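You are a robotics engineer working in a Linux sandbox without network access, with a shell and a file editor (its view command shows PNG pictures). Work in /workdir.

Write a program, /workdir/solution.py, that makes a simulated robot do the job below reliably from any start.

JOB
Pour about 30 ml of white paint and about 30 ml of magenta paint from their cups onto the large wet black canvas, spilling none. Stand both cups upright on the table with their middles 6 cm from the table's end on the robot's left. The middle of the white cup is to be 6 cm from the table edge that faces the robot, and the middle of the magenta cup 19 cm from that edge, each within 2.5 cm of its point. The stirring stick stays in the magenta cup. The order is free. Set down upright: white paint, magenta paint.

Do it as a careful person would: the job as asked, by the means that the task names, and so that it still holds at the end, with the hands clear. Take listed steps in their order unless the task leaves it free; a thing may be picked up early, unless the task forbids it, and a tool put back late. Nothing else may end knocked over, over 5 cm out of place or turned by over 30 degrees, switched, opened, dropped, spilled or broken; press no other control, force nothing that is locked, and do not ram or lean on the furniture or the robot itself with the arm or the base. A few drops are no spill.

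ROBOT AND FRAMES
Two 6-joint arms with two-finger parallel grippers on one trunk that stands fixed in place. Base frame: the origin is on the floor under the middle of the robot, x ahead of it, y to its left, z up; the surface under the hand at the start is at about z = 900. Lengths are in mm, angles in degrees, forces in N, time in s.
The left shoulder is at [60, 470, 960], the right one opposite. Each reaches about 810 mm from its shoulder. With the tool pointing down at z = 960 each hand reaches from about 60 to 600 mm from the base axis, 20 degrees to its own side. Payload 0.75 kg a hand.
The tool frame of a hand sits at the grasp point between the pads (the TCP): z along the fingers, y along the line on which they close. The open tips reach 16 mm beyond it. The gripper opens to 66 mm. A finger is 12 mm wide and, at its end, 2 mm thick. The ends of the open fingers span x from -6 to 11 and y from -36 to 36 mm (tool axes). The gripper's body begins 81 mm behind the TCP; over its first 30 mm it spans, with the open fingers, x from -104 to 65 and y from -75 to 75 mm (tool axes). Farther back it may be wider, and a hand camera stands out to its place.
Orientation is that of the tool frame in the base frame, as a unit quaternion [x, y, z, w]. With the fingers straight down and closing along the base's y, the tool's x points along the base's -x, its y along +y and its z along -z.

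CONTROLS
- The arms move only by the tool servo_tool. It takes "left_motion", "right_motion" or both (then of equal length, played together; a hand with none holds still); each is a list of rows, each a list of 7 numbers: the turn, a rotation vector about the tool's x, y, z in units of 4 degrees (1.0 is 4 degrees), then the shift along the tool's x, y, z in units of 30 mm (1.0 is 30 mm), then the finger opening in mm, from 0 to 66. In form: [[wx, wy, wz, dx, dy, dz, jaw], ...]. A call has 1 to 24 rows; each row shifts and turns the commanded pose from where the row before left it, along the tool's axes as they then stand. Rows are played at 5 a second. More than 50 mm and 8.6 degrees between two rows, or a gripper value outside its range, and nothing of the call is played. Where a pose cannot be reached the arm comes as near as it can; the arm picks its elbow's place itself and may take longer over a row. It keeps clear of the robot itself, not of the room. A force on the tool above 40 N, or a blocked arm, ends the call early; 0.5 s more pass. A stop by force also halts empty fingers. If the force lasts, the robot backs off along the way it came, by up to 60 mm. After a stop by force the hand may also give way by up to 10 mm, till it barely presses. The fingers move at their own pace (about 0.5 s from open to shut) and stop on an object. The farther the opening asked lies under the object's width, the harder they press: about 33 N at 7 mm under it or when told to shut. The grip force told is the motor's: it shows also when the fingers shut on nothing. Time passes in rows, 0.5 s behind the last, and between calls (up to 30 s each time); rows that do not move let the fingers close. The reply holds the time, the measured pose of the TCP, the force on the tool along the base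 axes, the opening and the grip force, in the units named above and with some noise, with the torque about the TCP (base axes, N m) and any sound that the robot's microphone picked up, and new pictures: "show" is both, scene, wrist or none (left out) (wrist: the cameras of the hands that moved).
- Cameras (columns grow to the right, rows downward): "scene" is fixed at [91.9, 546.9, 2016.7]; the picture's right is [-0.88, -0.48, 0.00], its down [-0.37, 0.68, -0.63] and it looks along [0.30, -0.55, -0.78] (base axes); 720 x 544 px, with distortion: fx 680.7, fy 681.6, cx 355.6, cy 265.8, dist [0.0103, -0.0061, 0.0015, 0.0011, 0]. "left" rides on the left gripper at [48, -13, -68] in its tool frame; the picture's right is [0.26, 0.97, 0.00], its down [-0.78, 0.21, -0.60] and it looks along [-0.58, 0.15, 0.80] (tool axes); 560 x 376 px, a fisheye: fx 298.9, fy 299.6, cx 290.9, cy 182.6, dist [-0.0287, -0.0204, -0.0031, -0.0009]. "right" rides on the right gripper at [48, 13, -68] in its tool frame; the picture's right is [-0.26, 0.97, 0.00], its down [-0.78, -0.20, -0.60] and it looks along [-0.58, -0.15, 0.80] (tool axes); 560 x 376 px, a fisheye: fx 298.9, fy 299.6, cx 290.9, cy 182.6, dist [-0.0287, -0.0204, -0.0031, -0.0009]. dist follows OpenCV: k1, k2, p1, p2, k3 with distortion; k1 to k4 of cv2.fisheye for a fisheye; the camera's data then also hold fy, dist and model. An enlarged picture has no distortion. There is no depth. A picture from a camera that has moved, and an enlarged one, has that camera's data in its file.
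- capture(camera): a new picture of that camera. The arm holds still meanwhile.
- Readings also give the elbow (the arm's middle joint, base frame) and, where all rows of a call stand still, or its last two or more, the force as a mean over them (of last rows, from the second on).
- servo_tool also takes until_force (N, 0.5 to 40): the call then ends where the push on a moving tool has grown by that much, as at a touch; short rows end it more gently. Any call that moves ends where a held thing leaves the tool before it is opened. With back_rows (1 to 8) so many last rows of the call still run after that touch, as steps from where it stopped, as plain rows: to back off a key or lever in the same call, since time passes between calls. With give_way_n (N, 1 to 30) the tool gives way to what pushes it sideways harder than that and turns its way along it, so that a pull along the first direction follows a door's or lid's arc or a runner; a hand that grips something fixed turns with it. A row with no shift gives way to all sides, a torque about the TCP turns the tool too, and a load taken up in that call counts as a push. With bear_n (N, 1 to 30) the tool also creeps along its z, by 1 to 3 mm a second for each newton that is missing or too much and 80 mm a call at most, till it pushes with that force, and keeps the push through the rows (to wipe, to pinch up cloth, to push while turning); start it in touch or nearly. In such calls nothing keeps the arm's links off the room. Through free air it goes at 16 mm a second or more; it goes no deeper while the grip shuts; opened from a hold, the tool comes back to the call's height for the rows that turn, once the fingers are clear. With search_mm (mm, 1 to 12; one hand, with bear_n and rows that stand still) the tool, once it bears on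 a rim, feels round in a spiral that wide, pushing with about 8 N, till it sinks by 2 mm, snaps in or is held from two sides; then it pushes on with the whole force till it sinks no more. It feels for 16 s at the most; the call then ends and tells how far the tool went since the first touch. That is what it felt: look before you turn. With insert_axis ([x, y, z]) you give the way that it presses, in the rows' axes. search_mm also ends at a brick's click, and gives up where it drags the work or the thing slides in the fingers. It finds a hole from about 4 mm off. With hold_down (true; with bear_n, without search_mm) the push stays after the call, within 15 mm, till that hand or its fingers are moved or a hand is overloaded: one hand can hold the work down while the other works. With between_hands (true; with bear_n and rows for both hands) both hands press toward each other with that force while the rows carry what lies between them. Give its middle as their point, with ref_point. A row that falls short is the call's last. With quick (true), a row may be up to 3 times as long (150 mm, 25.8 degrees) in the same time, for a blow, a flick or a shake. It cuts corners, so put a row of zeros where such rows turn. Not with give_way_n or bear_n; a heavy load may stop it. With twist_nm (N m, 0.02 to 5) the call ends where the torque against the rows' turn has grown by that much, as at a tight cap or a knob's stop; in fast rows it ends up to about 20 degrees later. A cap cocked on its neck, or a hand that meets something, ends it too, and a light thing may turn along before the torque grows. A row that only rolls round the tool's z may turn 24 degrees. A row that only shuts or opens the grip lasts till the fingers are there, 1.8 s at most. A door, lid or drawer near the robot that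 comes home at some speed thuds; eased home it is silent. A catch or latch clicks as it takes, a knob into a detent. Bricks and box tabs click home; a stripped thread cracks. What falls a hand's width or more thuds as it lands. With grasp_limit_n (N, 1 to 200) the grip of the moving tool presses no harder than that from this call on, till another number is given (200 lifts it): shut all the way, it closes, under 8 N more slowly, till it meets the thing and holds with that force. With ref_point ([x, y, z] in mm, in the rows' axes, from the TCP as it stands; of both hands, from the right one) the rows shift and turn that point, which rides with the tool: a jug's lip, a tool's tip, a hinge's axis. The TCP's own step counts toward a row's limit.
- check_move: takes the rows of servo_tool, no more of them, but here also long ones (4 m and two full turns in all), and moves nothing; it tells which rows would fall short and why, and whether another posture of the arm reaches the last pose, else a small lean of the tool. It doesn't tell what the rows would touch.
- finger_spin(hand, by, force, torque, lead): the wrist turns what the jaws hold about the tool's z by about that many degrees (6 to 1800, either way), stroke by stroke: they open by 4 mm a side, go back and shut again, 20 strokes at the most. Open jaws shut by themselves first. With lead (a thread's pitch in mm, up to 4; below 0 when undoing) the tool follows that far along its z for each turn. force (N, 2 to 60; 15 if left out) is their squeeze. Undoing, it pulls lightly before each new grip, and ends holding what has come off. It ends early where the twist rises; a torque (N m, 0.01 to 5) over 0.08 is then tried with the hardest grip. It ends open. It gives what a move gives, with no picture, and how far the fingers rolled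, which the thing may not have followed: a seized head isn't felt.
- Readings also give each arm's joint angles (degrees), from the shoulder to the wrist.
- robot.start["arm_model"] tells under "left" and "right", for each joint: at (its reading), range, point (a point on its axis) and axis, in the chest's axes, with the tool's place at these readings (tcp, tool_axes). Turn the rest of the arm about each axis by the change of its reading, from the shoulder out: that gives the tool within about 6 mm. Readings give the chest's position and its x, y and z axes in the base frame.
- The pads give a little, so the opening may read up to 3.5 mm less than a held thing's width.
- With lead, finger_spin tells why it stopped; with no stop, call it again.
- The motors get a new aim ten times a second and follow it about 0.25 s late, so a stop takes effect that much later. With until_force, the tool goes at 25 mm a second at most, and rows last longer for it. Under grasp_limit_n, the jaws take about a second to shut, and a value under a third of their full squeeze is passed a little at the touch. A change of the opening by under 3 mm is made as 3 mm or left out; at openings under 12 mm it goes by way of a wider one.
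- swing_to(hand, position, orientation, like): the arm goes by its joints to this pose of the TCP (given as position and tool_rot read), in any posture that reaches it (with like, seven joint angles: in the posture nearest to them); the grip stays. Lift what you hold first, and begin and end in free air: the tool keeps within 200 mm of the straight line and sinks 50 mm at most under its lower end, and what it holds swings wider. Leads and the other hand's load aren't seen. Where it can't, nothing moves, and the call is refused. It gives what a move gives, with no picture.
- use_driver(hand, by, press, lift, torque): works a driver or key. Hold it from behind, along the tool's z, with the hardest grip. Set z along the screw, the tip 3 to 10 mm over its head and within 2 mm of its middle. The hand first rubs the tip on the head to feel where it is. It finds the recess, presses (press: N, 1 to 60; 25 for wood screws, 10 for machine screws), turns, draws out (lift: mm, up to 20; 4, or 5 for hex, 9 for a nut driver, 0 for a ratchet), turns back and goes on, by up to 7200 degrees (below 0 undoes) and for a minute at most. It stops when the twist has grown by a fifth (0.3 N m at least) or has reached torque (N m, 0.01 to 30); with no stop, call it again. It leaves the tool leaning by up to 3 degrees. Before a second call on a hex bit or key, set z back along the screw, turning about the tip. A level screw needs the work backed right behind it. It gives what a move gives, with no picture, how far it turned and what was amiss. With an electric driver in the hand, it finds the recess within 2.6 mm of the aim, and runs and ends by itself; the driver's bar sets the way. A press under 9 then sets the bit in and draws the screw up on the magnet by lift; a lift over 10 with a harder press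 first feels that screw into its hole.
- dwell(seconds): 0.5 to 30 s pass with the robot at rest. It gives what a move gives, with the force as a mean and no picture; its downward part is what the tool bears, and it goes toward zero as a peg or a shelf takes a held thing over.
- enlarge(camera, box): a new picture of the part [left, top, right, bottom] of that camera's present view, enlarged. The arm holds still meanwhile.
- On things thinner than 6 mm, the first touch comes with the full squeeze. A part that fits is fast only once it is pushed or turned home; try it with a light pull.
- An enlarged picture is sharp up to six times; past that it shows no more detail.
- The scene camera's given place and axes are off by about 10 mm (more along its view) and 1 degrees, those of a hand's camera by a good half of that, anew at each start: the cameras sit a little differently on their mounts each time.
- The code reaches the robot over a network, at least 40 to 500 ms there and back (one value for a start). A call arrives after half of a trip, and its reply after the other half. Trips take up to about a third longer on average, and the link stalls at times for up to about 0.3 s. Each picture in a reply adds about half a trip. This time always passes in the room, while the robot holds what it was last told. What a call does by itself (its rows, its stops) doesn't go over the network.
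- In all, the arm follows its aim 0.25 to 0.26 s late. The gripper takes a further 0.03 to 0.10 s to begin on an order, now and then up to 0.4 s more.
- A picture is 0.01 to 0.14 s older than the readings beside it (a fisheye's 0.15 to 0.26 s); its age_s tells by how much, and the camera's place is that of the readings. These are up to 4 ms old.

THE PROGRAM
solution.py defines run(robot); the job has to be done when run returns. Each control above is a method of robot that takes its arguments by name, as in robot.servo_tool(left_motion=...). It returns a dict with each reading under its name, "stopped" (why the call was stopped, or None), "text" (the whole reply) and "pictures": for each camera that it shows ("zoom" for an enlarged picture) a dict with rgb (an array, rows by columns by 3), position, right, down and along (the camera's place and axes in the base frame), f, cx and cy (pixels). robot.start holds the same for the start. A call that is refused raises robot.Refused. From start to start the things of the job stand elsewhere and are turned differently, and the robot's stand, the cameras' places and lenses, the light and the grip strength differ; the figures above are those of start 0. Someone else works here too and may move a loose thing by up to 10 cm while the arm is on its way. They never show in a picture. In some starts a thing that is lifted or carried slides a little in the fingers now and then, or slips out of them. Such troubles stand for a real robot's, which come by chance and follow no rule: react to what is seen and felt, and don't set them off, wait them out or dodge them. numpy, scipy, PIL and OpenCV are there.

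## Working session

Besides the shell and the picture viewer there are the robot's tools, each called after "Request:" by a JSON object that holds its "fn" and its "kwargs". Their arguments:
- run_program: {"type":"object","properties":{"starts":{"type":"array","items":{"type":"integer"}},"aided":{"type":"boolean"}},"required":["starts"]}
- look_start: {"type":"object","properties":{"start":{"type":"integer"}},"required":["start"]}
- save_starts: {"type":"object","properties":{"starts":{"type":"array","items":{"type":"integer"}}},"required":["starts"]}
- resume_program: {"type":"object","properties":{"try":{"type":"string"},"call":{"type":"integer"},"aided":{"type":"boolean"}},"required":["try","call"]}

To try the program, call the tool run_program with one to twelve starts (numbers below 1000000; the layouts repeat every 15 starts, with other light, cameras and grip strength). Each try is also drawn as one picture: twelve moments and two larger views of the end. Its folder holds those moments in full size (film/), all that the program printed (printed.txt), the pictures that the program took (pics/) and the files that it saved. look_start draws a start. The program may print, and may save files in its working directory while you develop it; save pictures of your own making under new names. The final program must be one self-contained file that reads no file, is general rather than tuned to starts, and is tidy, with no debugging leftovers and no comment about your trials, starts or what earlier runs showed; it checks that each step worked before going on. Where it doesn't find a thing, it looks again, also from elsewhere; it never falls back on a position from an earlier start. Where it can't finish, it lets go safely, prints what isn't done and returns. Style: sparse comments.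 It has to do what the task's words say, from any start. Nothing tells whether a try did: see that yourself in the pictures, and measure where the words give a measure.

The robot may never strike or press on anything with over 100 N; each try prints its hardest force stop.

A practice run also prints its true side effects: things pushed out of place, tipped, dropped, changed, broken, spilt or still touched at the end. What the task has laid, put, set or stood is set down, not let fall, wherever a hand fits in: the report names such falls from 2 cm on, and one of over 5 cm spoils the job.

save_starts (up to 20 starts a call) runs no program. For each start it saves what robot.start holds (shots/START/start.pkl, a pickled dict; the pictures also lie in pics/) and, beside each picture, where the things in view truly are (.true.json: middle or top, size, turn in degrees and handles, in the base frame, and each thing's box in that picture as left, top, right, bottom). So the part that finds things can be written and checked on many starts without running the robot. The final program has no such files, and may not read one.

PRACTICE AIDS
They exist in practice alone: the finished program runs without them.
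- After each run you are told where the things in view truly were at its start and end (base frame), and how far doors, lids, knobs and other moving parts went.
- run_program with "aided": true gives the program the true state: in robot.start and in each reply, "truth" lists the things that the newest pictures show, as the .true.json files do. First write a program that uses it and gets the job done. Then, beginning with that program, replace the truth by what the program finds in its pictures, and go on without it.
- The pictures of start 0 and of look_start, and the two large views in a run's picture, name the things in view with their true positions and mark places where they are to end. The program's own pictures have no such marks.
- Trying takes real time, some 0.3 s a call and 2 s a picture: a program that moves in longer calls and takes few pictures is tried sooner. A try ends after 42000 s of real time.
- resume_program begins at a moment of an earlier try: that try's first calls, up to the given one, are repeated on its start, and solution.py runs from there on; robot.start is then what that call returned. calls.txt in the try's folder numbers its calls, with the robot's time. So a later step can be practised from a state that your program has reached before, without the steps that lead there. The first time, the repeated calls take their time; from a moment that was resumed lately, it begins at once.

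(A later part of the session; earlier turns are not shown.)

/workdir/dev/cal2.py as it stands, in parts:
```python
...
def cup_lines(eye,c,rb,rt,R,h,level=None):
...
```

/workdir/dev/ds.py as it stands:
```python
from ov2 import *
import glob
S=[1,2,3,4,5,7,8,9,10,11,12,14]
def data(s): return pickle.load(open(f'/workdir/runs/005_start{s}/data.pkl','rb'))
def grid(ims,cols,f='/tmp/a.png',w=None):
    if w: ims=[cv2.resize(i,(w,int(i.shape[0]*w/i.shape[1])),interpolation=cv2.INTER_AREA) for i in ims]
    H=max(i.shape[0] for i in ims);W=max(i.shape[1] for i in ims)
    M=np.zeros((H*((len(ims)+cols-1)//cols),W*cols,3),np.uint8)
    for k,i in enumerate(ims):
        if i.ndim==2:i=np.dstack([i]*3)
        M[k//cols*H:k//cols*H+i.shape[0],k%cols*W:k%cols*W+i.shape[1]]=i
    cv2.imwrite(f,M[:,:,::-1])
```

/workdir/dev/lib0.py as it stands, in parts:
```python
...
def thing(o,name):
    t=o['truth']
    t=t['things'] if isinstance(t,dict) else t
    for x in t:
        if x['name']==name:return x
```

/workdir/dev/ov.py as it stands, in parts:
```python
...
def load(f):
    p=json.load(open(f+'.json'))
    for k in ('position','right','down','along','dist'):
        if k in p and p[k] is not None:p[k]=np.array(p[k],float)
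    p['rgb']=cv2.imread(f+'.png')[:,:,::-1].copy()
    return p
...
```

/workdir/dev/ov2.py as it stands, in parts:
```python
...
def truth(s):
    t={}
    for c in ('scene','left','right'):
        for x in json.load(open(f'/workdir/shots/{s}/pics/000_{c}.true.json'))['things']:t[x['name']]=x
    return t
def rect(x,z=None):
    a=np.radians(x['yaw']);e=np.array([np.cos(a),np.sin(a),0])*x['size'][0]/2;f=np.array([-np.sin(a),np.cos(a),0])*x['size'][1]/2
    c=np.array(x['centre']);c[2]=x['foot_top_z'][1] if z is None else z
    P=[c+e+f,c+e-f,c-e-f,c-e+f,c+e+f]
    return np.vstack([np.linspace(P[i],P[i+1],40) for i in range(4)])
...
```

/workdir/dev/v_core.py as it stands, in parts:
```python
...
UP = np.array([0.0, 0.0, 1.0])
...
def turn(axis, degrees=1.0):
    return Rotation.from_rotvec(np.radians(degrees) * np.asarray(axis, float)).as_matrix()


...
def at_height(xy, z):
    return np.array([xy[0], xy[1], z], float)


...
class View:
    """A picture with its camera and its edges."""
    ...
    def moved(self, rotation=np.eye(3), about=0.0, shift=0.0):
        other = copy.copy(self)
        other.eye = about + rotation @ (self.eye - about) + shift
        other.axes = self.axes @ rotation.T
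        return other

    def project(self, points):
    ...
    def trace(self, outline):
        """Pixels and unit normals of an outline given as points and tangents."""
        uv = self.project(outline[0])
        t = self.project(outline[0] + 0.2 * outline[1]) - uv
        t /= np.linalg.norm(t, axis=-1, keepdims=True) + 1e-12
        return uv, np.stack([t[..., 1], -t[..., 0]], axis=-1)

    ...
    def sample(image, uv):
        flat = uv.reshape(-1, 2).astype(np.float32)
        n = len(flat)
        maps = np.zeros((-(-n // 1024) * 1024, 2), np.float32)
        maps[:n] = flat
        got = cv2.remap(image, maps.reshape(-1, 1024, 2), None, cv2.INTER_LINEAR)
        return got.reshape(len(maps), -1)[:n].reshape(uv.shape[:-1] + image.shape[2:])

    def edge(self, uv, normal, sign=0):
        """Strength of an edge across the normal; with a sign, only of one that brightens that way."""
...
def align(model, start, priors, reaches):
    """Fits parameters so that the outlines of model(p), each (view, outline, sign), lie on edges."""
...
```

View /tmp/a.png

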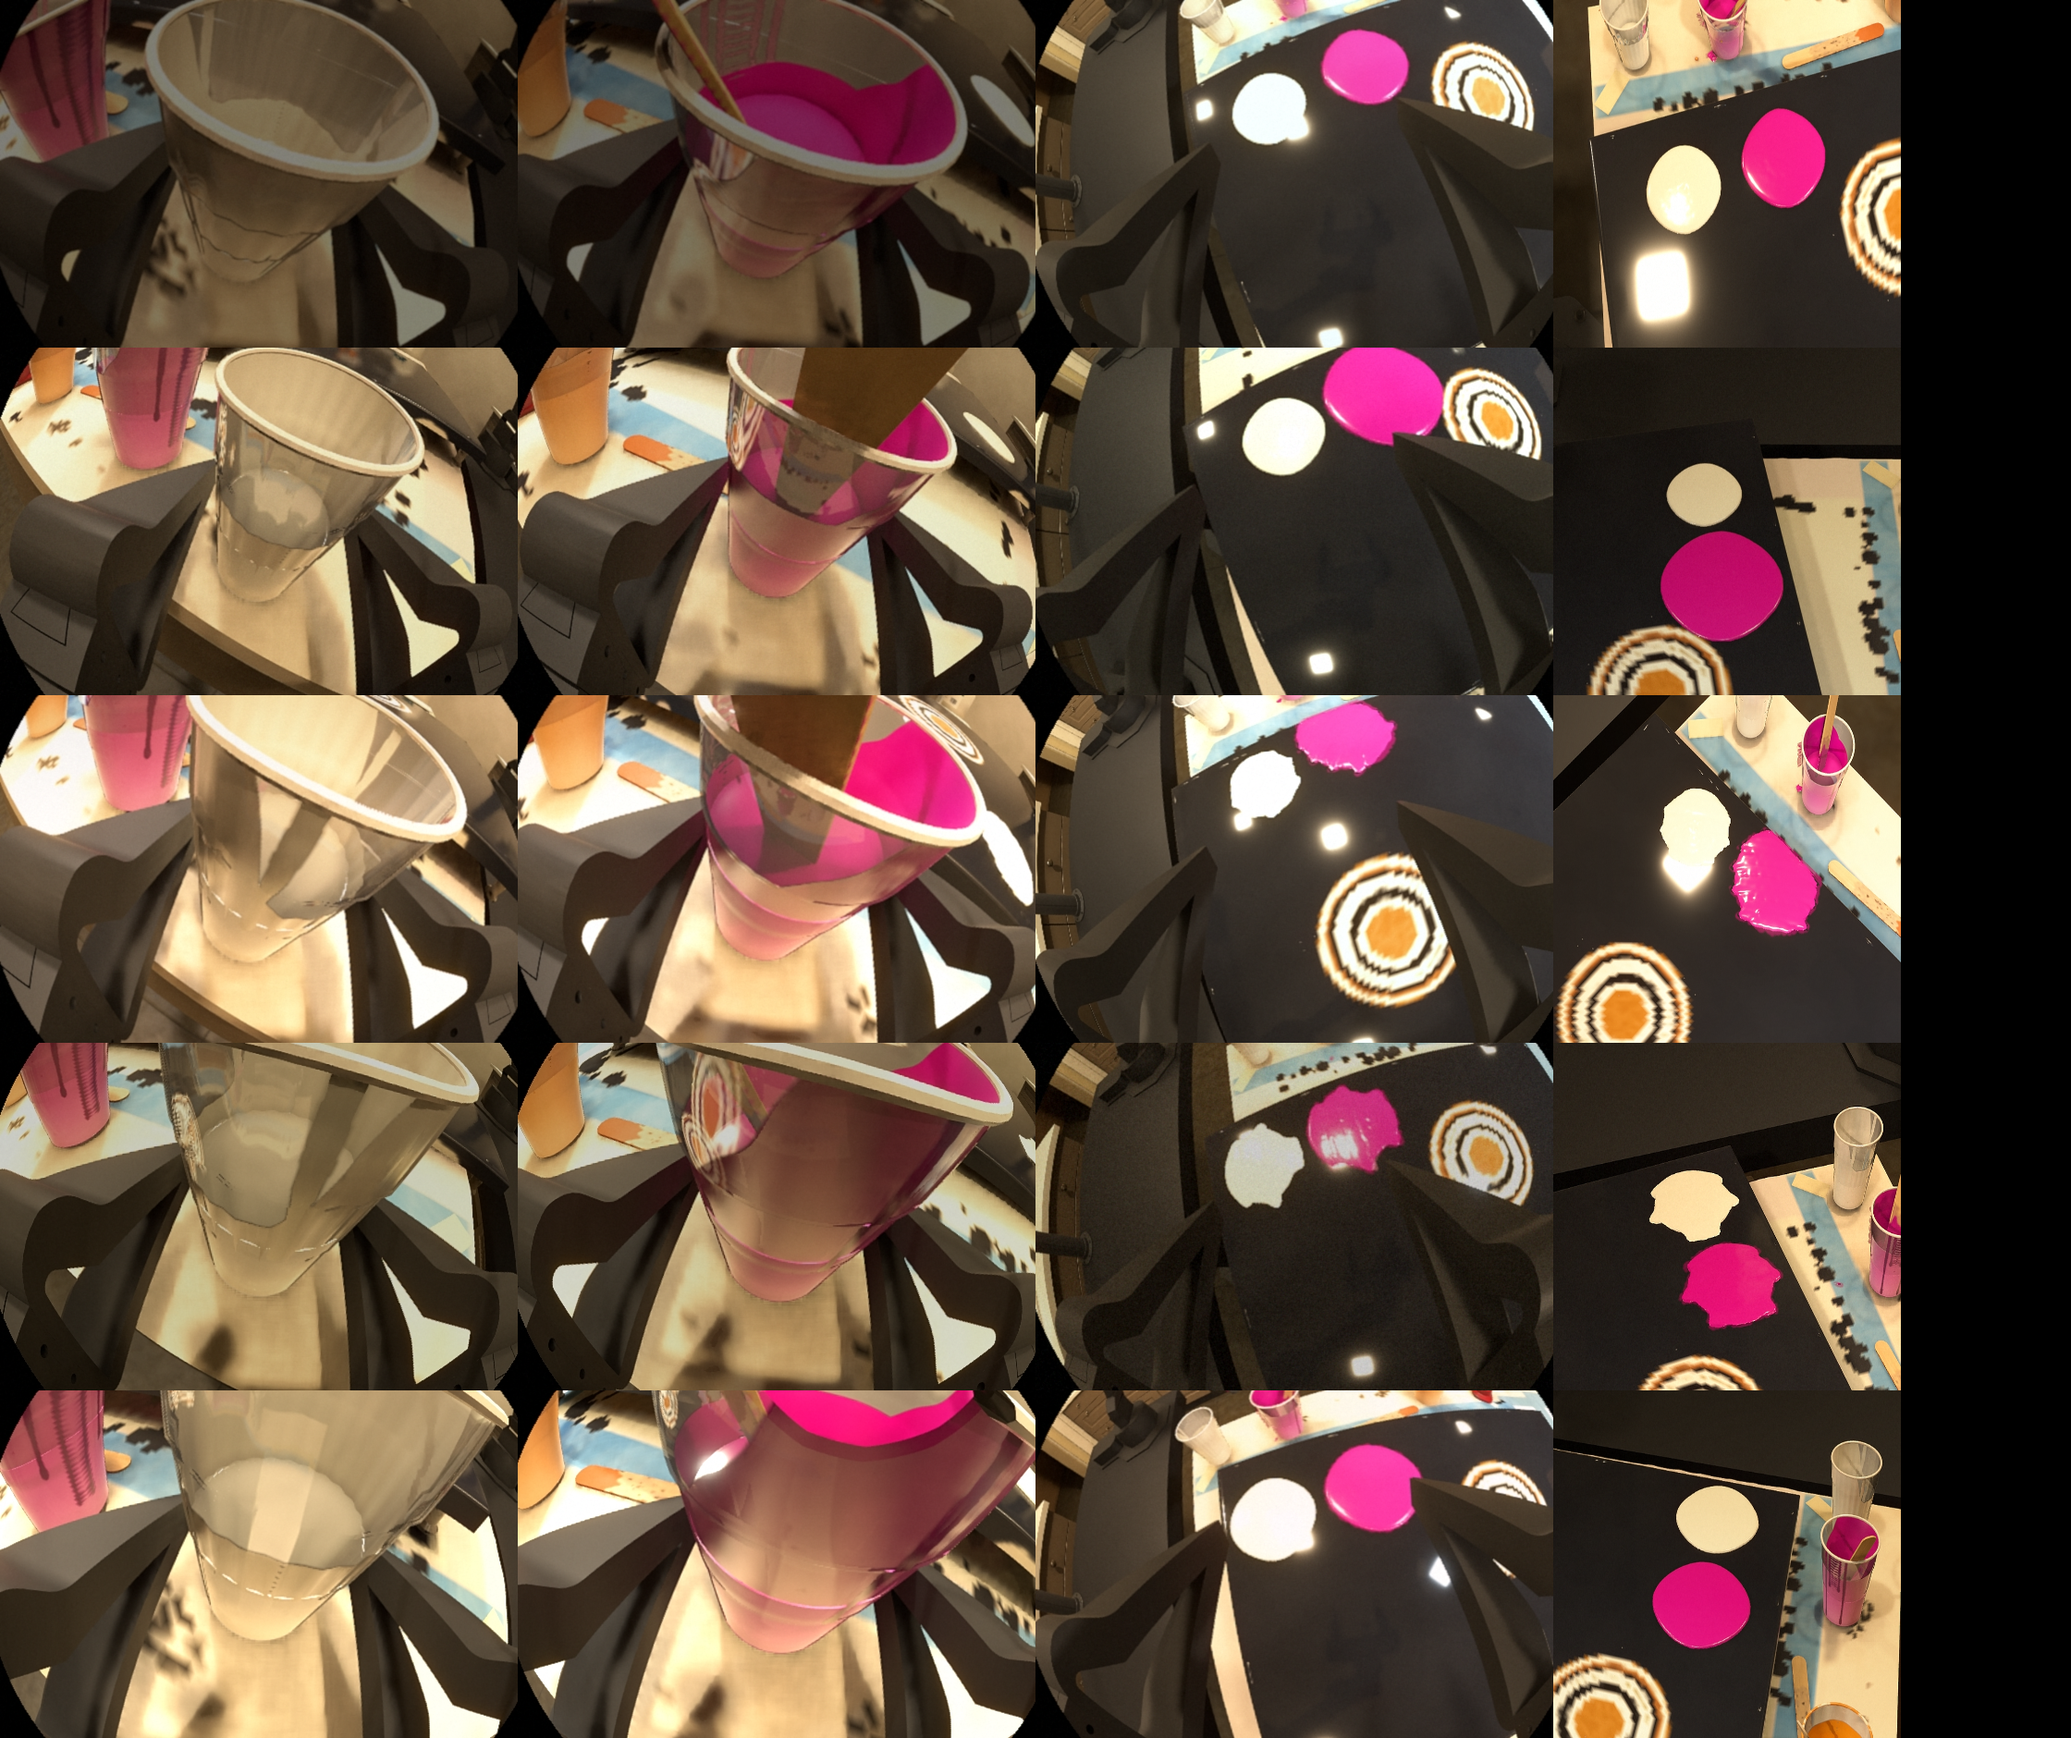

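```bash
cd /workdir/dev; cat > an9.py <<'E'
from ds import *
for s in range(15):
    t=truth(s)
    t=t['things'] if isinstance(t,dict) and 'things' in t else t
    c=[x for x in (t.values() if isinstance(t,dict) else t) if 'large wet' in x['name']][0]
    print(s,{k:v for k,v in c.items() if k not in('name','box')})
D=pickle.load(open(f'/workdir/runs/009_start7/data.pkl','rb'))
ims=[l['pic']['rgb'][:200,100:460] for l in D['wpour'][5:]+D['mpour'][2:]]
grid(ims,4,w=480)
E
python3 an9.py; cat ov2.py
```

```text
0 {'centre': [635.0, -211.0, 925.0], 'size': [610.0, 466.0, 50.0], 'yaw': -91.0, 'tilt': 0, 'foot_top_z': [900.0, 950.0]}
1 {'centre': [609.0, -209.0, 925.0], 'size': [610.0, 466.0, 50.0], 'yaw': 5.0, 'tilt': 0, 'foot_top_z': [900.0, 950.0]}
2 {'centre': [619.0, -235.0, 925.0], 'size': [610.0, 466.0, 50.0], 'yaw': 10.0, 'tilt': 0, 'foot_top_z': [900.0, 950.0]}
3 {'centre': [564.0, -258.0, 925.0], 'size': [610.0, 466.0, 50.0], 'yaw': 5.0, 'tilt': 0, 'foot_top_z': [900.0, 950.0]}
4 {'centre': [554.0, -184.0, 925.0], 'size': [610.0, 466.0, 50.0], 'yaw': 172.0, 'tilt': 0, 'foot_top_z': [900.0, 950.0]}
5 {'centre': [569.0, -240.0, 908.0], 'size': [610.0, 466.0, 50.0], 'yaw': -1.0, 'tilt': 4, 'foot_top_z': [863.0, 952.0]}
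6 {'centre': [573.0, -225.0, 925.0], 'size': [610.0, 466.0, 50.0], 'yaw': 174.0, 'tilt': 0, 'foot_top_z': [900.0, 950.0]}
7 {'centre': [568.0, -150.0, 925.0], 'size': [610.0, 466.0, 50.0], 'yaw': -179.0, 'tilt': 0, 'foot_top_z': [900.0, 950.0]}
8 {'centre': [641.0, -178.0, 925.0], 'size': [610.0, 466.0, 50.0], 'yaw': -171.0, 'tilt': 0, 'foot_top_z': [900.0, 950.0]}
9 {'centre': [604.0, -136.0, 909.0], 'size': [610.0, 466.0, 50.0], 'yaw': 3.0, 'tilt': 3, 'foot_top_z': [865.0, 953.0]}
10 {'centre': [661.0, -146.0, 925.0], 'size': [610.0, 466.0, 50.0], 'yaw': -1.0, 'tilt': 0, 'foot_top_z': [900.0, 950.0]}
11 {'centre': [708.0, -204.0, 925.0], 'size': [610.0, 466.0, 50.0], 'yaw': -178.0, 'tilt': 0, 'foot_top_z': [900.0, 950.0]}
12 {'centre': [627.0, -146.0, 925.0], 'size': [610.0, 466.0, 50.0], 'yaw': 178.0, 'tilt': 0, 'foot_top_z': [900.0, 950.0]}
13 {'centre': [666.0, -211.0, 925.0], 'size': [610.0, 466.0, 50.0], 'yaw': -170.0, 'tilt': 0, 'foot_top_z': [900.0, 950.0]}
14 {'centre': [606.0, -264.0, 925.0], 'size': [610.0, 466.0, 50.0], 'yaw': 174.0, 'tilt': 0, 'foot_top_z': [900.0, 950.0]}
from meas1 import *
def truth(s):
    t={}
    for c in ('scene','left','right'):
        for x in json.load(open(f'/workdir/shots/{s}/pics/000_{c}.true.json'))['things']:t[x['name']]=x
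    return t
def rect(x,z=None):
    a=np.radians(x['yaw']);e=np.array([np.cos(a),np.sin(a),0])*x['size'][0]/2;f=np.array([-np.sin(a),np.cos(a),0])*x['size'][1]/2
    c=np.array(x['centre']);c[2]=x['foot_top_z'][1] if z is None else z
    P=[c+e+f,c+e-f,c-e-f,c-e+f,c+e+f]
    return np.vstack([np.linspace(P[i],P[i+1],40) for i in range(4)])
if __name__=='__main__':
    out=[]
    for s in [1,2,5,7,9,12]:
        t=truth(s);d=pickle.load(open(f'/workdir/shots/{s}/start.pkl','rb'))
        row=[]
        for c in('left','right'):
            p=d['pictures'][c];im=p['rgb'].copy()
            for n in('white paint cup','magenta paint cup'):
                draw(im,project(p,circ(t[n]['centre'],t[n]['size'][0]/2,t[n]['foot_top_z'][1])))
            draw(im,project(p,rect(t['large wet canvas'])));draw(im,project(p,rect(t['island top'])))
            row.append(im[:,:240] if c=='left' else im)
        out.append(np.hstack(row))
    cv2.imwrite('/tmp/a.png',np.vstack([np.hstack(out[i:i+2]) for i in (0,2,4)])[:,:,::-1])
```

View /tmp/a.png

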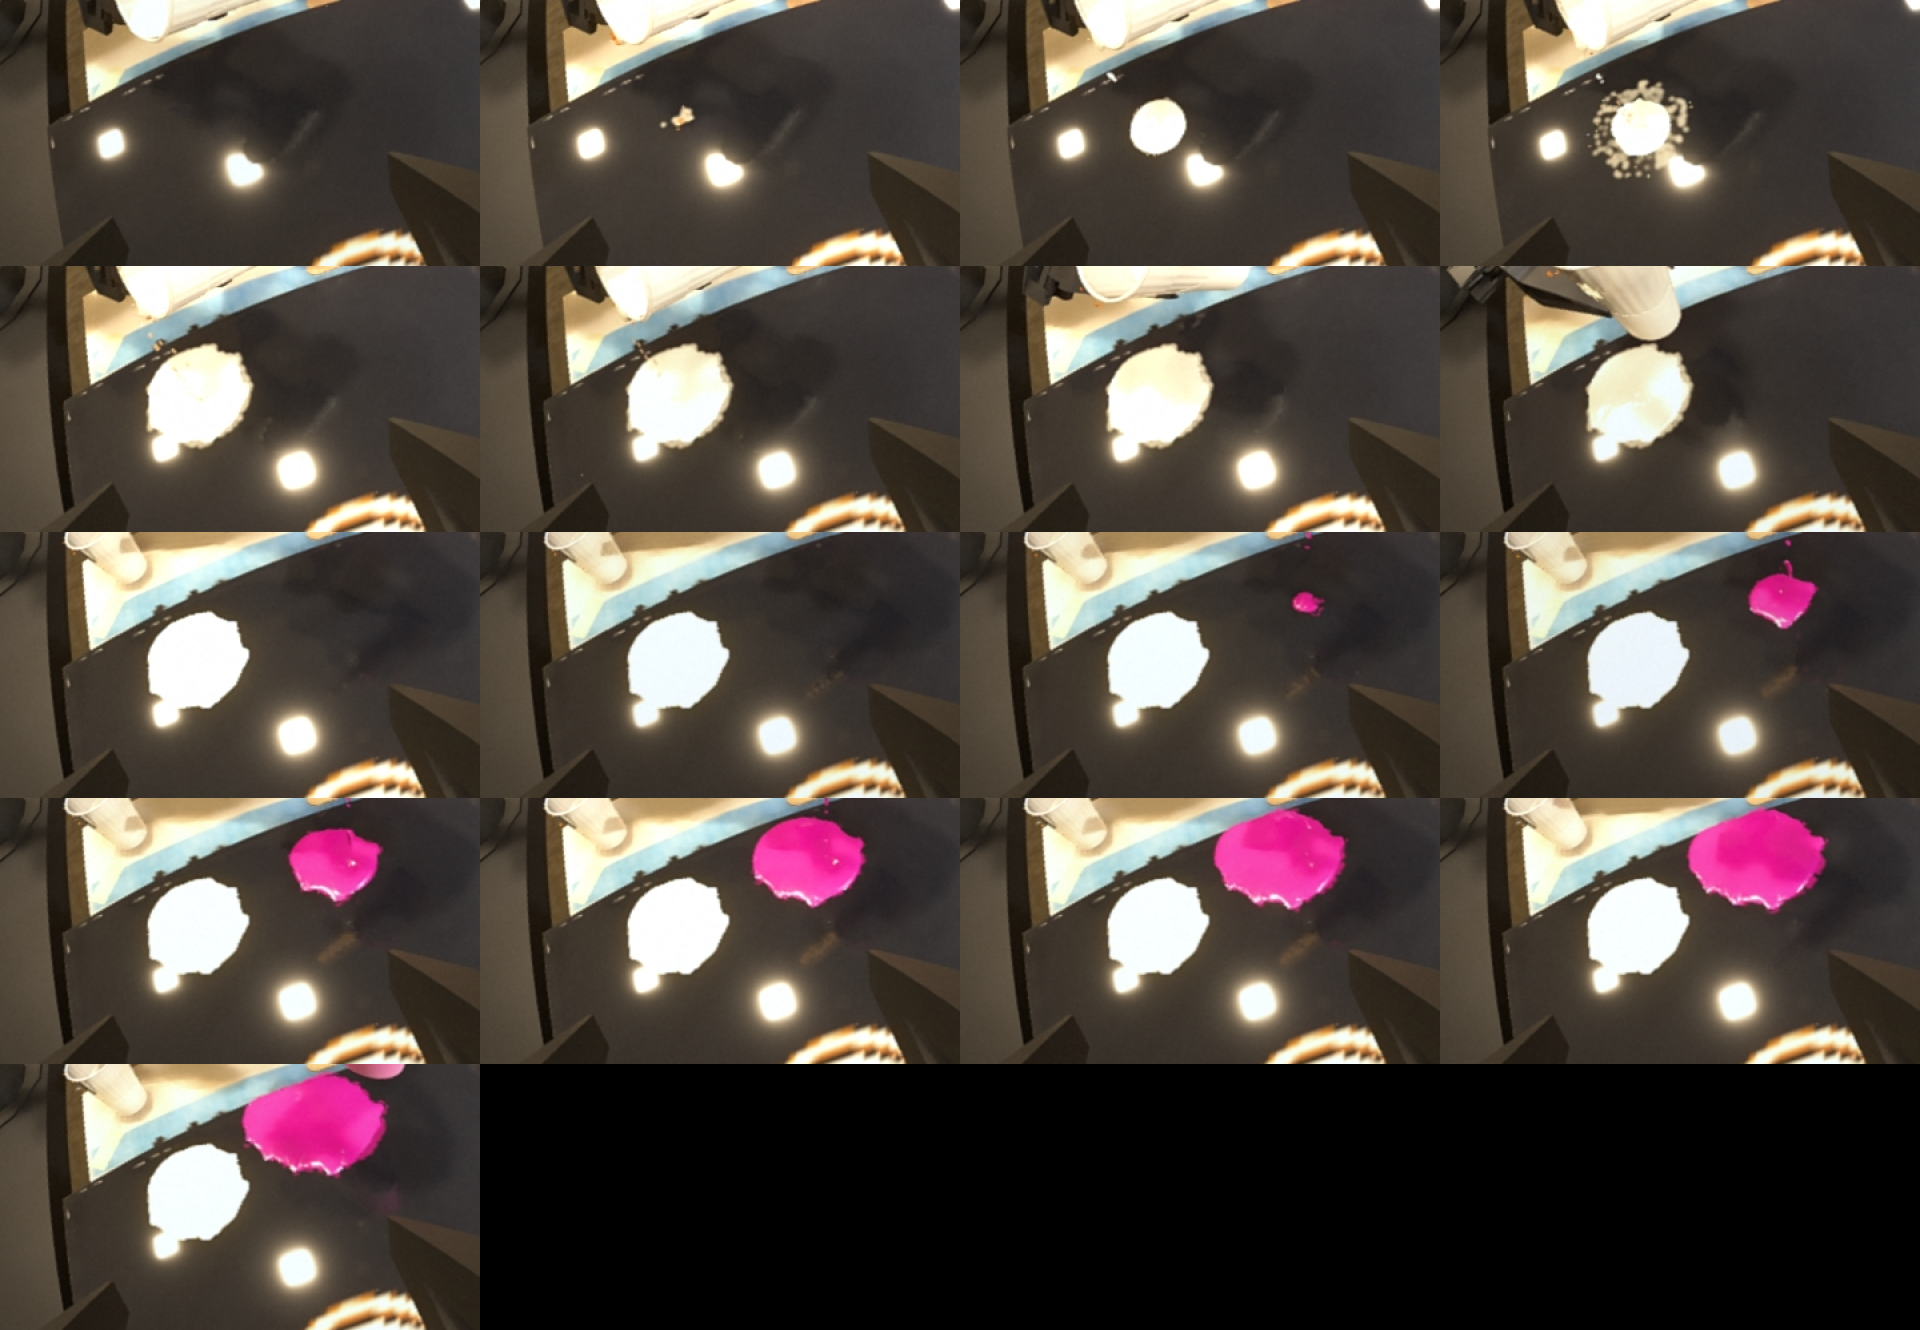

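```bash
cd /workdir/dev; cat > an9.py <<'E'
from ds import *
for s in range(15):
    t=truth(s);c=t['large wet canvas'];tb=t['island top']['centre'];cx,cy=tb[0]-591,tb[1]+729
    R=rect(c)[[0,40,80,120]];near=R[np.argsort(R[:,0])[:2]];near=near[np.argsort(-near[:,1])]
    print(s,'corner',cx,cy,'tilt',c['tilt'],'near corners rel',near[:,:2]-[cx,cy],''.replace('\n',''),[n for n in t if n not in('large wet canvas','island top')] if s==7 else '')
ims=[]
for s in (7,9):
    D=pickle.load(open(f'/workdir/runs/009_start{s}/data.pkl','rb'))
    ims+=[D['w0'][0]['rgb'],D['w1'][0]['rgb'],D['m1'][0]['rgb']]
    for k in('w0','w1','m0','m1'):
        print(s,k,thing({'truth':D[k][3]},'large wet canvas'))
grid(ims,3)
E
python3 an9.py | tr -s ' ' | paste -sd' ' | sed 's/ \([0-9]* corner\)/\n\1/g; s/ \([79] [wm][01]\)/\n\1/g'
```

```text
0 corner 288.0 238.0 tilt 0 near corners rel [[ 119.4 -140. ]  [ 108.7 -749.9]] 
1 corner 288.0 188.0 tilt 0 near corners rel [[ -3.1 -191.5]  [ 37.5 -655.7]] 
2 corner 288.0 238.0 tilt 0 near corners rel [[ -9.8 -296.5]  [ 71.1 -755.4]] 
3 corner 288.0 188.0 tilt 0 near corners rel [[ -48.1 -240.5]  [ -7.5 -704.7]] 
4 corner 288.0 238.0 tilt 0 near corners rel [[ -3.6 -148.8]  [ -68.5 -610.3]] 
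5 corner 338.0 288.0 tilt 4 near corners rel [[ -69.9 -289.7]  [ -78. -755.6]] 
6 corner 288.0 238.0 tilt 0 near corners rel [[ 6. -199.4]  [ -42.7 -662.8]] 
7 corner 288.0 238.0 tilt 0 near corners rel [[ -29. -160.4]  [ -20.9 -626.3]] ['white paint cup', 'magenta paint cup', 'white-dipped stirring stick', 'silicone spatula', 'magenta-dipped stirring stick', 'navy-dipped stirring stick']
8 corner 288.0 288.0 tilt 0 near corners rel [[ 15.3 -283.6]  [ 88.2 -743.8]] 
9 corner 338.0 288.0 tilt 3 near corners rel [[ -50.8 -207.3]  [ -26.4 -672.6]] 
10 corner 288.0 238.0 tilt 0 near corners rel [[ 72.1 -145.7]  [ 64. -611.6]] 
11 corner 288.0 238.0 tilt 0 near corners rel [[ 107.1 -219.8]  [ 123.3 -685.5]] 
12 corner 338.0 238.0 tilt 0 near corners rel [[ -7.7 -140.5]  [ -23.9 -606.2]] 
13 corner 288.0 238.0 tilt 0 near corners rel [[ 37.2 -272.5]  [ 118.1 -731.4]] 
14 corner 288.0 188.0 tilt 0 near corners rel [[ 39. -188.4]  [ -9.7 -651.8]] 
7 w0 {'name': 'large wet canvas', 'centre': [568.0, -150.0, 925.0], 'size': [610.0, 466.0, 50.0], 'yaw': -179.0, 'tilt': 0, 'foot_top_z': [900.0, 950.0]}
7 w1 {'name': 'large wet canvas', 'centre': [567.0, -148.0, 925.0], 'size': [610.0, 466.0, 50.0], 'yaw': -179.0, 'tilt': 5, 'foot_top_z': [866.0, 984.0]}
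7 m0 {'name': 'large wet canvas', 'centre': [567.0, -148.0, 925.0], 'size': [610.0, 466.0, 50.0], 'yaw': -179.0, 'tilt': 5, 'foot_top_z': [866.0, 984.0]}
7 m1 {'name': 'large wet canvas', 'centre': [567.0, -148.0, 925.0], 'size': [610.0, 466.0, 50.0], 'yaw': -179.0, 'tilt': 5, 'foot_top_z': [866.0, 984.0]}
9 w0 {'name': 'large wet canvas', 'centre': [604.0, -136.0, 909.0], 'size': [610.0, 466.0, 50.0], 'yaw': 3.0, 'tilt': 3, 'foot_top_z': [865.0, 953.0]}
9 w1 {'name': 'large wet canvas', 'centre': [604.0, -136.0, 909.0], 'size': [610.0, 466.0, 50.0], 'yaw': 3.0, 'tilt': 3, 'foot_top_z': [865.0, 953.0]}
9 m0 {'name': 'large wet canvas', 'centre': [604.0, -136.0, 909.0], 'size': [610.0, 466.0, 50.0], 'yaw': 3.0, 'tilt': 3, 'foot_top_z': [865.0, 953.0]}
9 m1 {'name': 'large wet canvas', 'centre': [604.0, -136.0, 909.0], 'size': [610.0, 466.0, 50.0], 'yaw': 3.0, 'tilt': 3, 'foot_top_z': [865.0, 953.0]}
```

View /tmp/a.png

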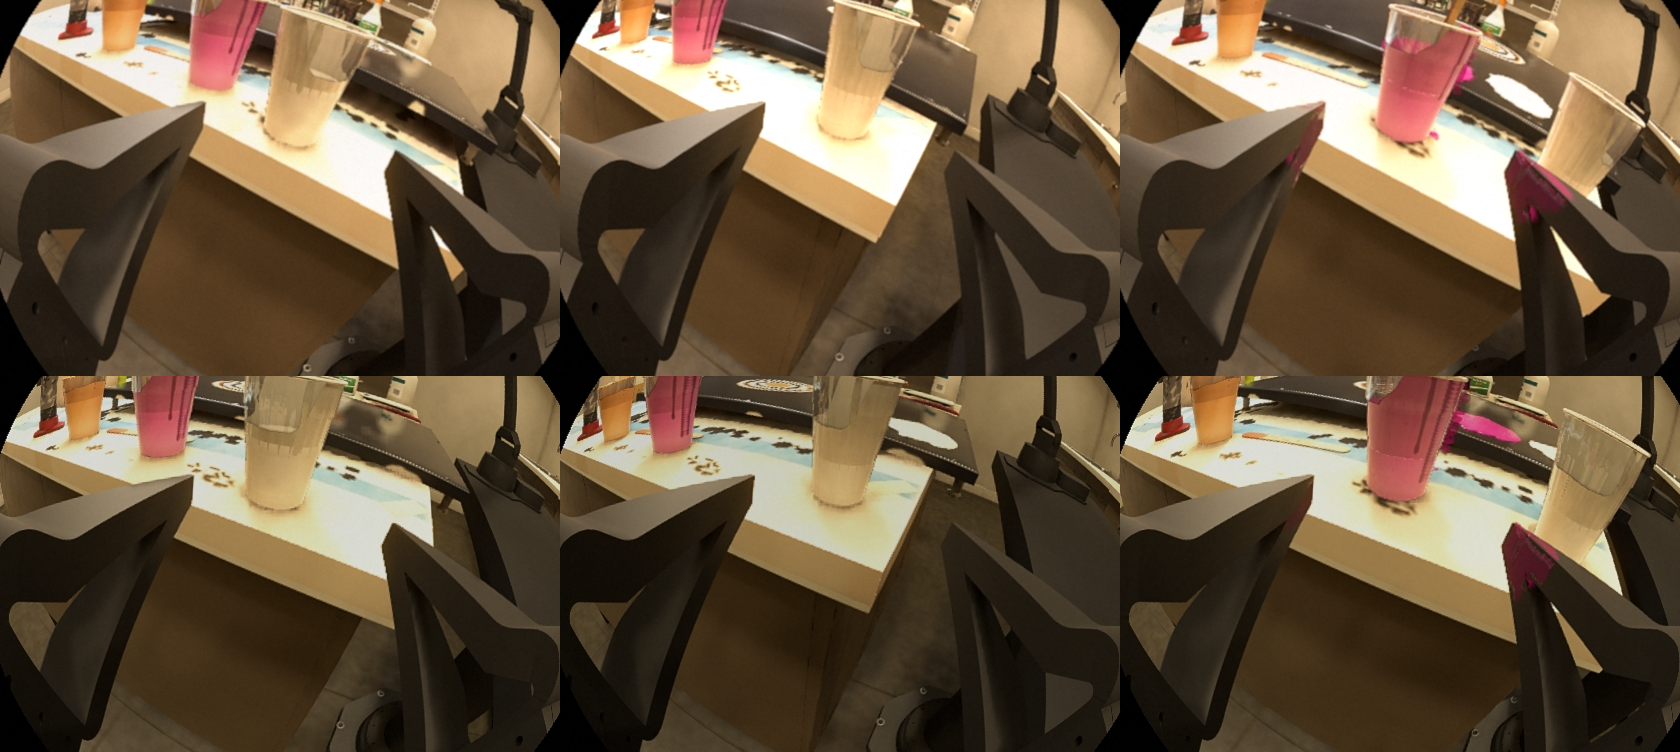

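```bash
cd /workdir/dev; cat > an9.py <<'E'
from ds import *
ims=[]
for s in (1,2,7,9,10):
    D=pickle.load(open(f'/workdir/runs/009_start{s}/data.pkl','rb'))
    ims+=[D[k][1]['rgb'] for k in('w0','w1','m0','m1')]
grid(ims,4,w=460)
E
python3 an9.py
```

```text
(no output)
```

View /tmp/a.png

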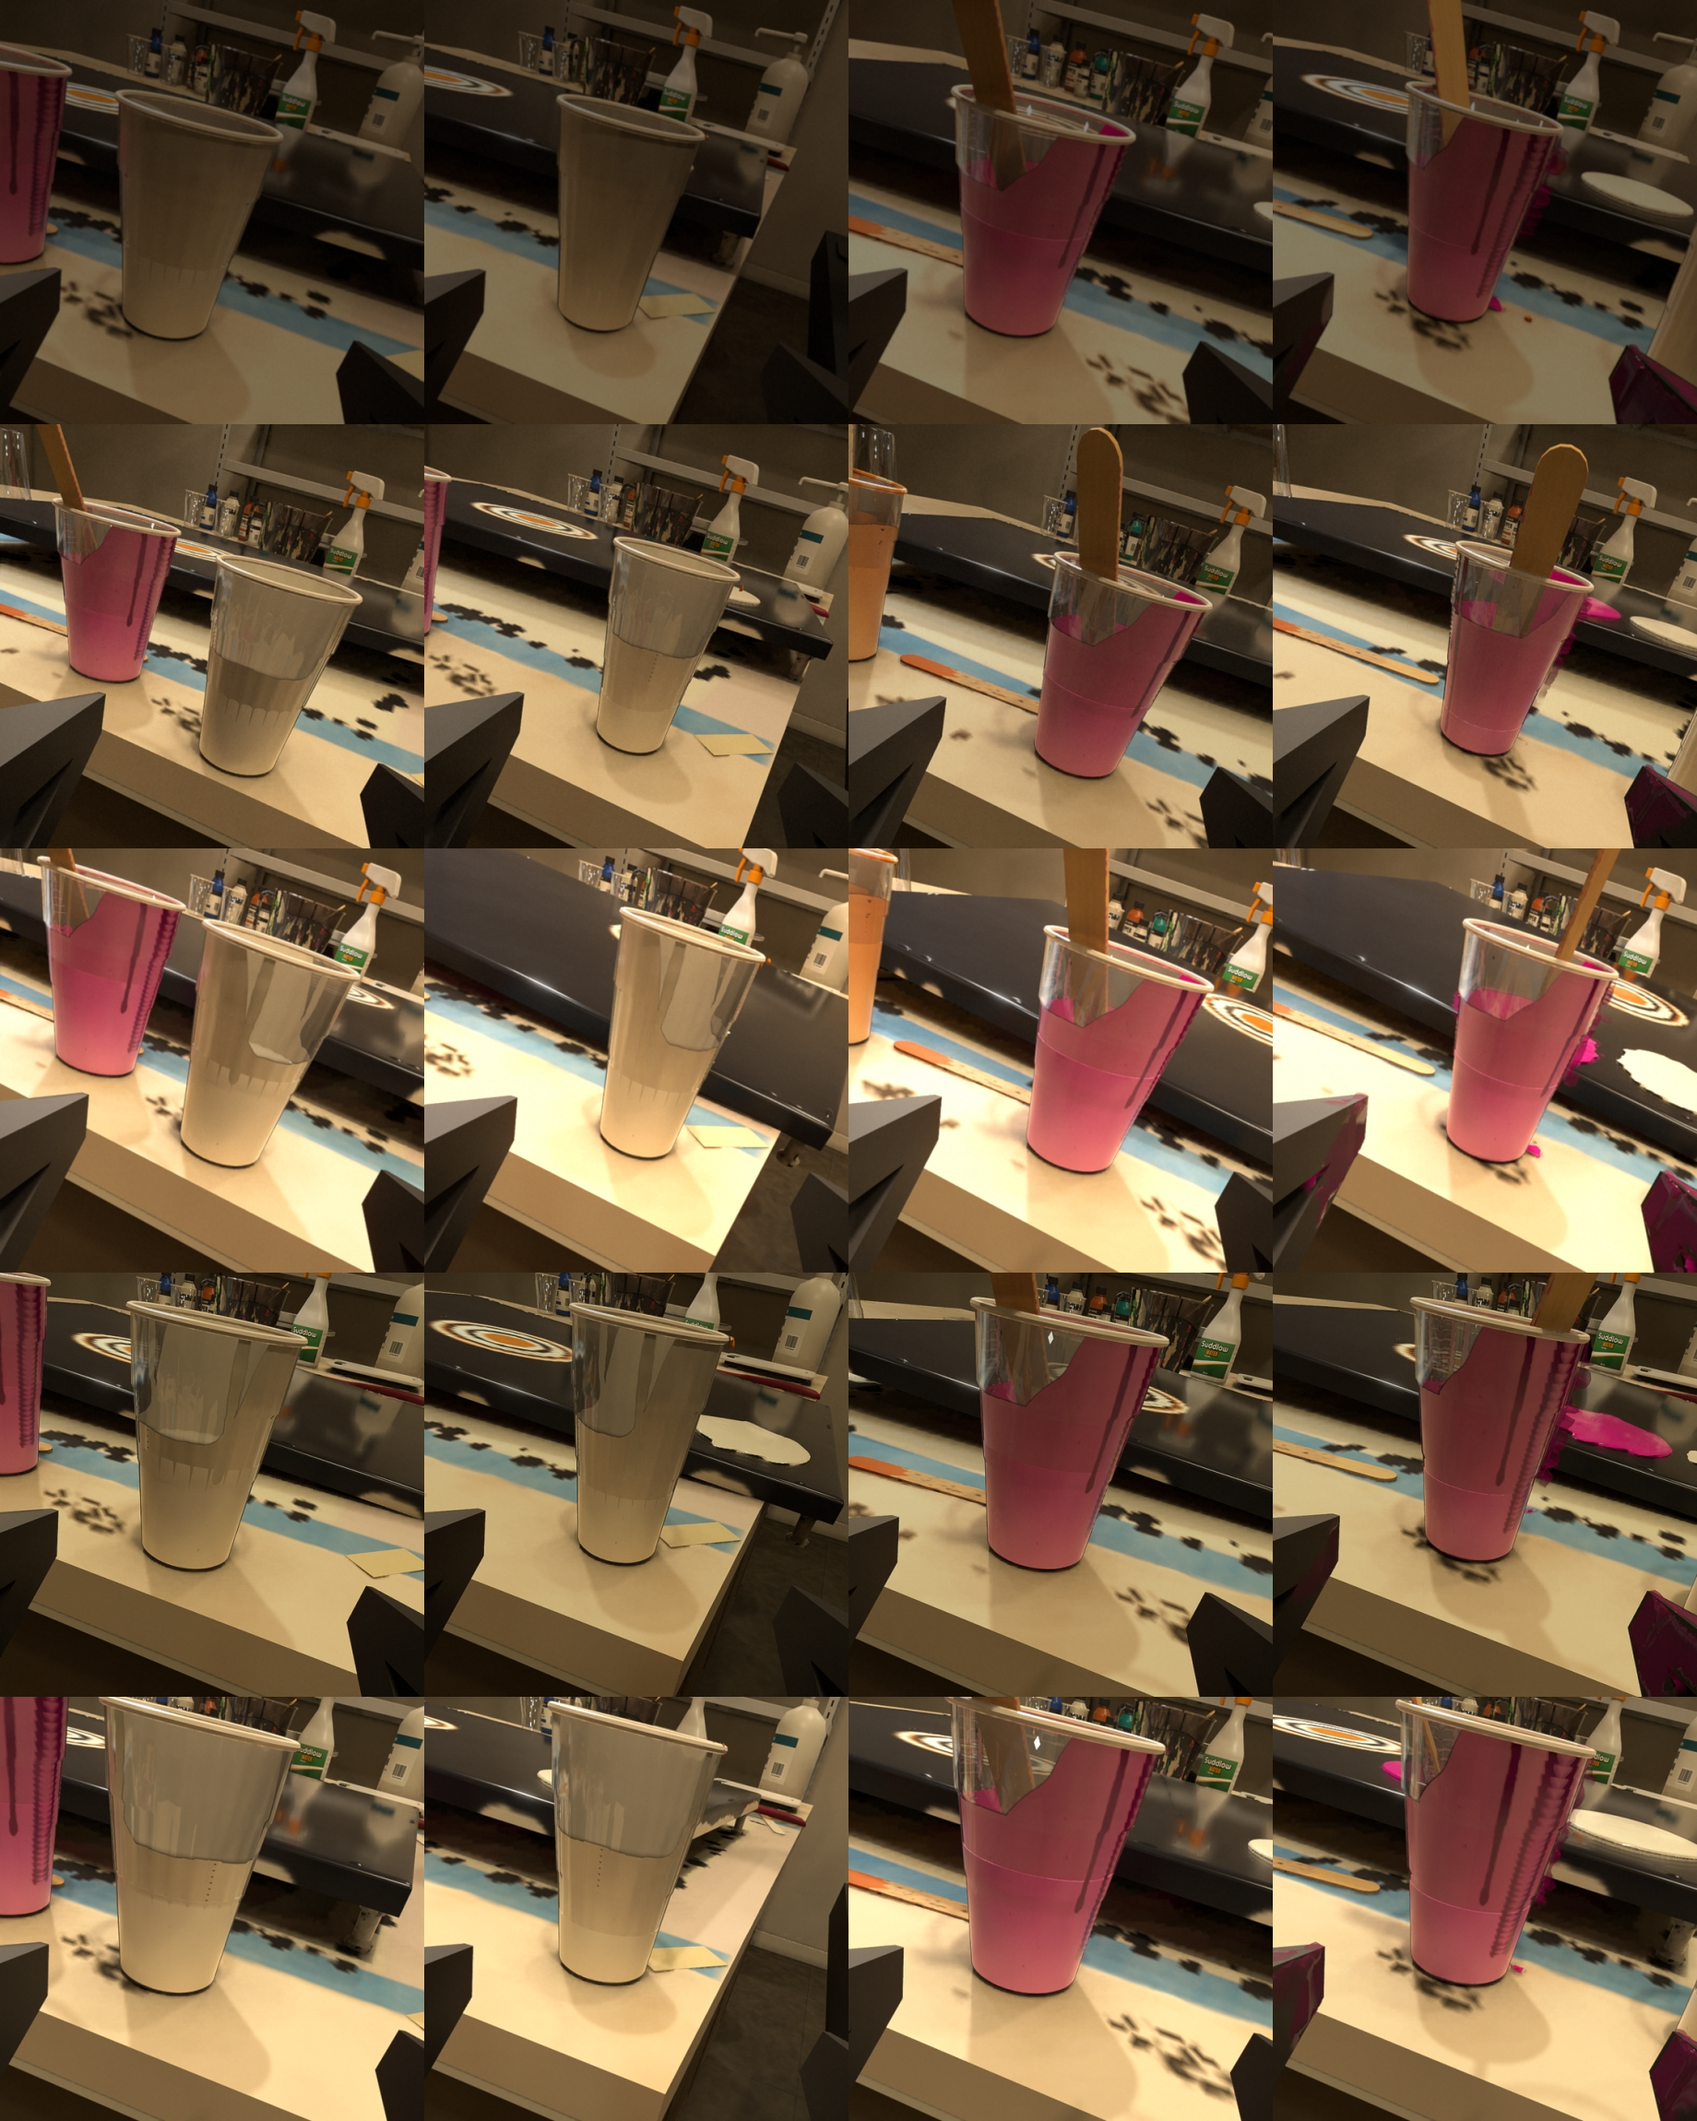

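```bash
cd /workdir/dev; cat > cal3.py <<'E'
from cal2 import *
def fit(pic,c,rb,rt,R,h):
    v=View(pic);C=at_height(c,948);d=C-v.eye;d[2]=0;d/=np.linalg.norm(d);s=np.cross(UP,d)
    g=[(a,b,z) for a in range(-30,31,2) for b in (-15,-8,0,8,15) for z in range(-26,27,2)]
    def sc(u):
        e=u.edge(*u.trace(cup_lines(u.eye,c,rb,rt,R,h)));return (e/(e+.03)).mean()
    v2=View(dict(pic,rgb=cv2.GaussianBlur(pic['rgb'],(0,0),2.5)));v2.gx*=2.5;v2.gy*=2.5
    cand=sorted(g,key=lambda m:-sc(v2.moved(shift=m[0]*s+m[1]*d+m[2]*UP)))[:6]
    def model(p):
        u=v.moved(turn(p[:3]),C,p[3:6]);return [(u,cup_lines(u.eye,c,rb,rt,R,h),0)]
    ps=[align(model,[0,0,0,*(m[0]*s+m[1]*d+m[2]*UP)],lambda p:np.r_[p[:3]/3,p[3:6]/15],[14,10,6,4,3]) for m in cand]
    p=max(ps,key=lambda p:sc(model(p)[0][0]))
    return model(p)[0][0],p,sc(model(p)[0][0])
def unwrap(u,c,rb,rt,h):
    d=u.eye-at_height(c,900);a=np.arctan2(d[1],d[0])+np.radians(np.linspace(-65,65,200));z=np.arange(90,0,-.2)
    A,Z=np.meshgrid(a,z);r=rb+(rt-rb)*Z/h-.3
    P=np.stack([c[0]+r*np.cos(A),c[1]+r*np.sin(A),900+Z],-1)
    return u.sample(u.rgb.astype(np.float32),u.project(P)),z
if __name__=='__main__':
    ims=[];out={}
    for s in (1,2,7,9,10):
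        D=pickle.load(open(f'/workdir/runs/009_start{s}/data.pkl','rb'))
        for k in('w0','w1','m0','m1'):
            rb,rt,R,h=(22.2,31.9,33,96) if k[0]=='w' else (23.5,35,36,94)
            c=thing({'truth':D[k][3]},'white paint cup' if k[0]=='w' else 'magenta paint cup')['centre'][:2]
            u,p,q=fit(D[k][1],c,rb,rt,R,h);im,z=unwrap(u,c,rb,rt,h);out[s,k]=im
            g=np.log(im+8);g=cv2.GaussianBlur(g,(0,0),2);dz=np.median(np.gradient(g[...,1],axis=0),axis=1)*100
            sel=(z>12)&(z<62);lv=z[sel][np.argmax(np.abs(dz[sel]))]
            print(s,k,p,round(q,2),'level',round(lv,1),np.abs(dz[sel]).max().round(2))
            im=np.clip(128+(g-cv2.GaussianBlur(g,(0,0),25))*600,0,255).astype(np.uint8).copy()
            for zz in range(10,90,10):cv2.putText(im,str(zz),(0,int((90-zz)*5)+4),0,.35,(0,0,0))
            y=int((90-lv)*5);cv2.line(im,(180,y),(200,y),(0,255,0),1);ims.append(im)
    grid(ims,10);pickle.dump(out,open('/tmp/unw.pkl','wb'))
E
time python3 cal3.py
```

```text
1 w0 [ -0.1  -1.4  -0.  -11.  -10.4   6.6] 0.73 level 38.8 1.16
1 w1 [  1.2  -0.8   0.  -12.6  -4.4  10.2] 0.63 level 30.4 0.26
1 m0 [  1.5  -0.6  -0.  -10.4 -14.5   4.1] 0.68 level 53.0 2.81
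1 m1 [ -2.8  -2.7   0.  -17.3   2.4  12. ] 0.56 level 40.6 1.02
2 w0 [ 0.2 -0.5 -0.  23.3 16.4 13.9] 0.71 level 59.2 2.78
2 w1 [ 0.4 -0.7  0.  26.8 18.8 12.7] 0.6 level 59.0 1.82
2 m0 [-0.1 -1.   0.  21.1 15.9 15.4] 0.69 level 44.4 2.41
2 m1 [-0.3 -0.5  0.  25.2 17.8 14.9] 0.53 level 17.4 1.35
7 w0 [-1.3  1.  -0.  11.2  9.6 -6.7] 0.7 level 46.8 1.19
7 w1 [-2.8 -0.3  0.   9.3 19.4 -3.7] 0.53 level 36.8 0.91
7 m0 [ 0.2  1.3 -0.  11.2 10.9 -3.9] 0.67 level 52.8 1.84
7 m1 [ 0.4  1.7 -0.  12.8 13.8 -4.1] 0.56 level 42.8 2.26
9 w0 [  1.5  -2.    0.   -8.7  -0.2 -14.7] 0.62 level 57.4 0.49
9 w1 [ -0.   -2.2   0.  -12.6   4.9 -12.7] 0.53 level 33.2 1.02
9 m0 [  0.2  -2.8  -0.   -5.6  -1.8 -15.6] 0.61 level 44.8 0.51
9 m1 [ -0.1  -0.6  -0.   -9.3   2.9 -12.7] 0.52 level 34.2 1.11
10 w0 [  1.5  -2.   -0.  -11.4 -17.2 -20.3] 0.69 level 57.0 2.51
10 w1 [  0.8  -1.1  -0.  -14.9 -17.5 -18.9] 0.63 level 58.2 2.36
10 m0 [  0.9  -1.   -0.   -8.  -19.5 -21.9] 0.59 level 49.0 0.67
10 m1 [  0.7  -1.7  -0.  -10.  -20.3 -22.4] 0.64 level 34.6 2.08
real	0m40.377s
user	0m39.762s
sys	0m0.271s
```

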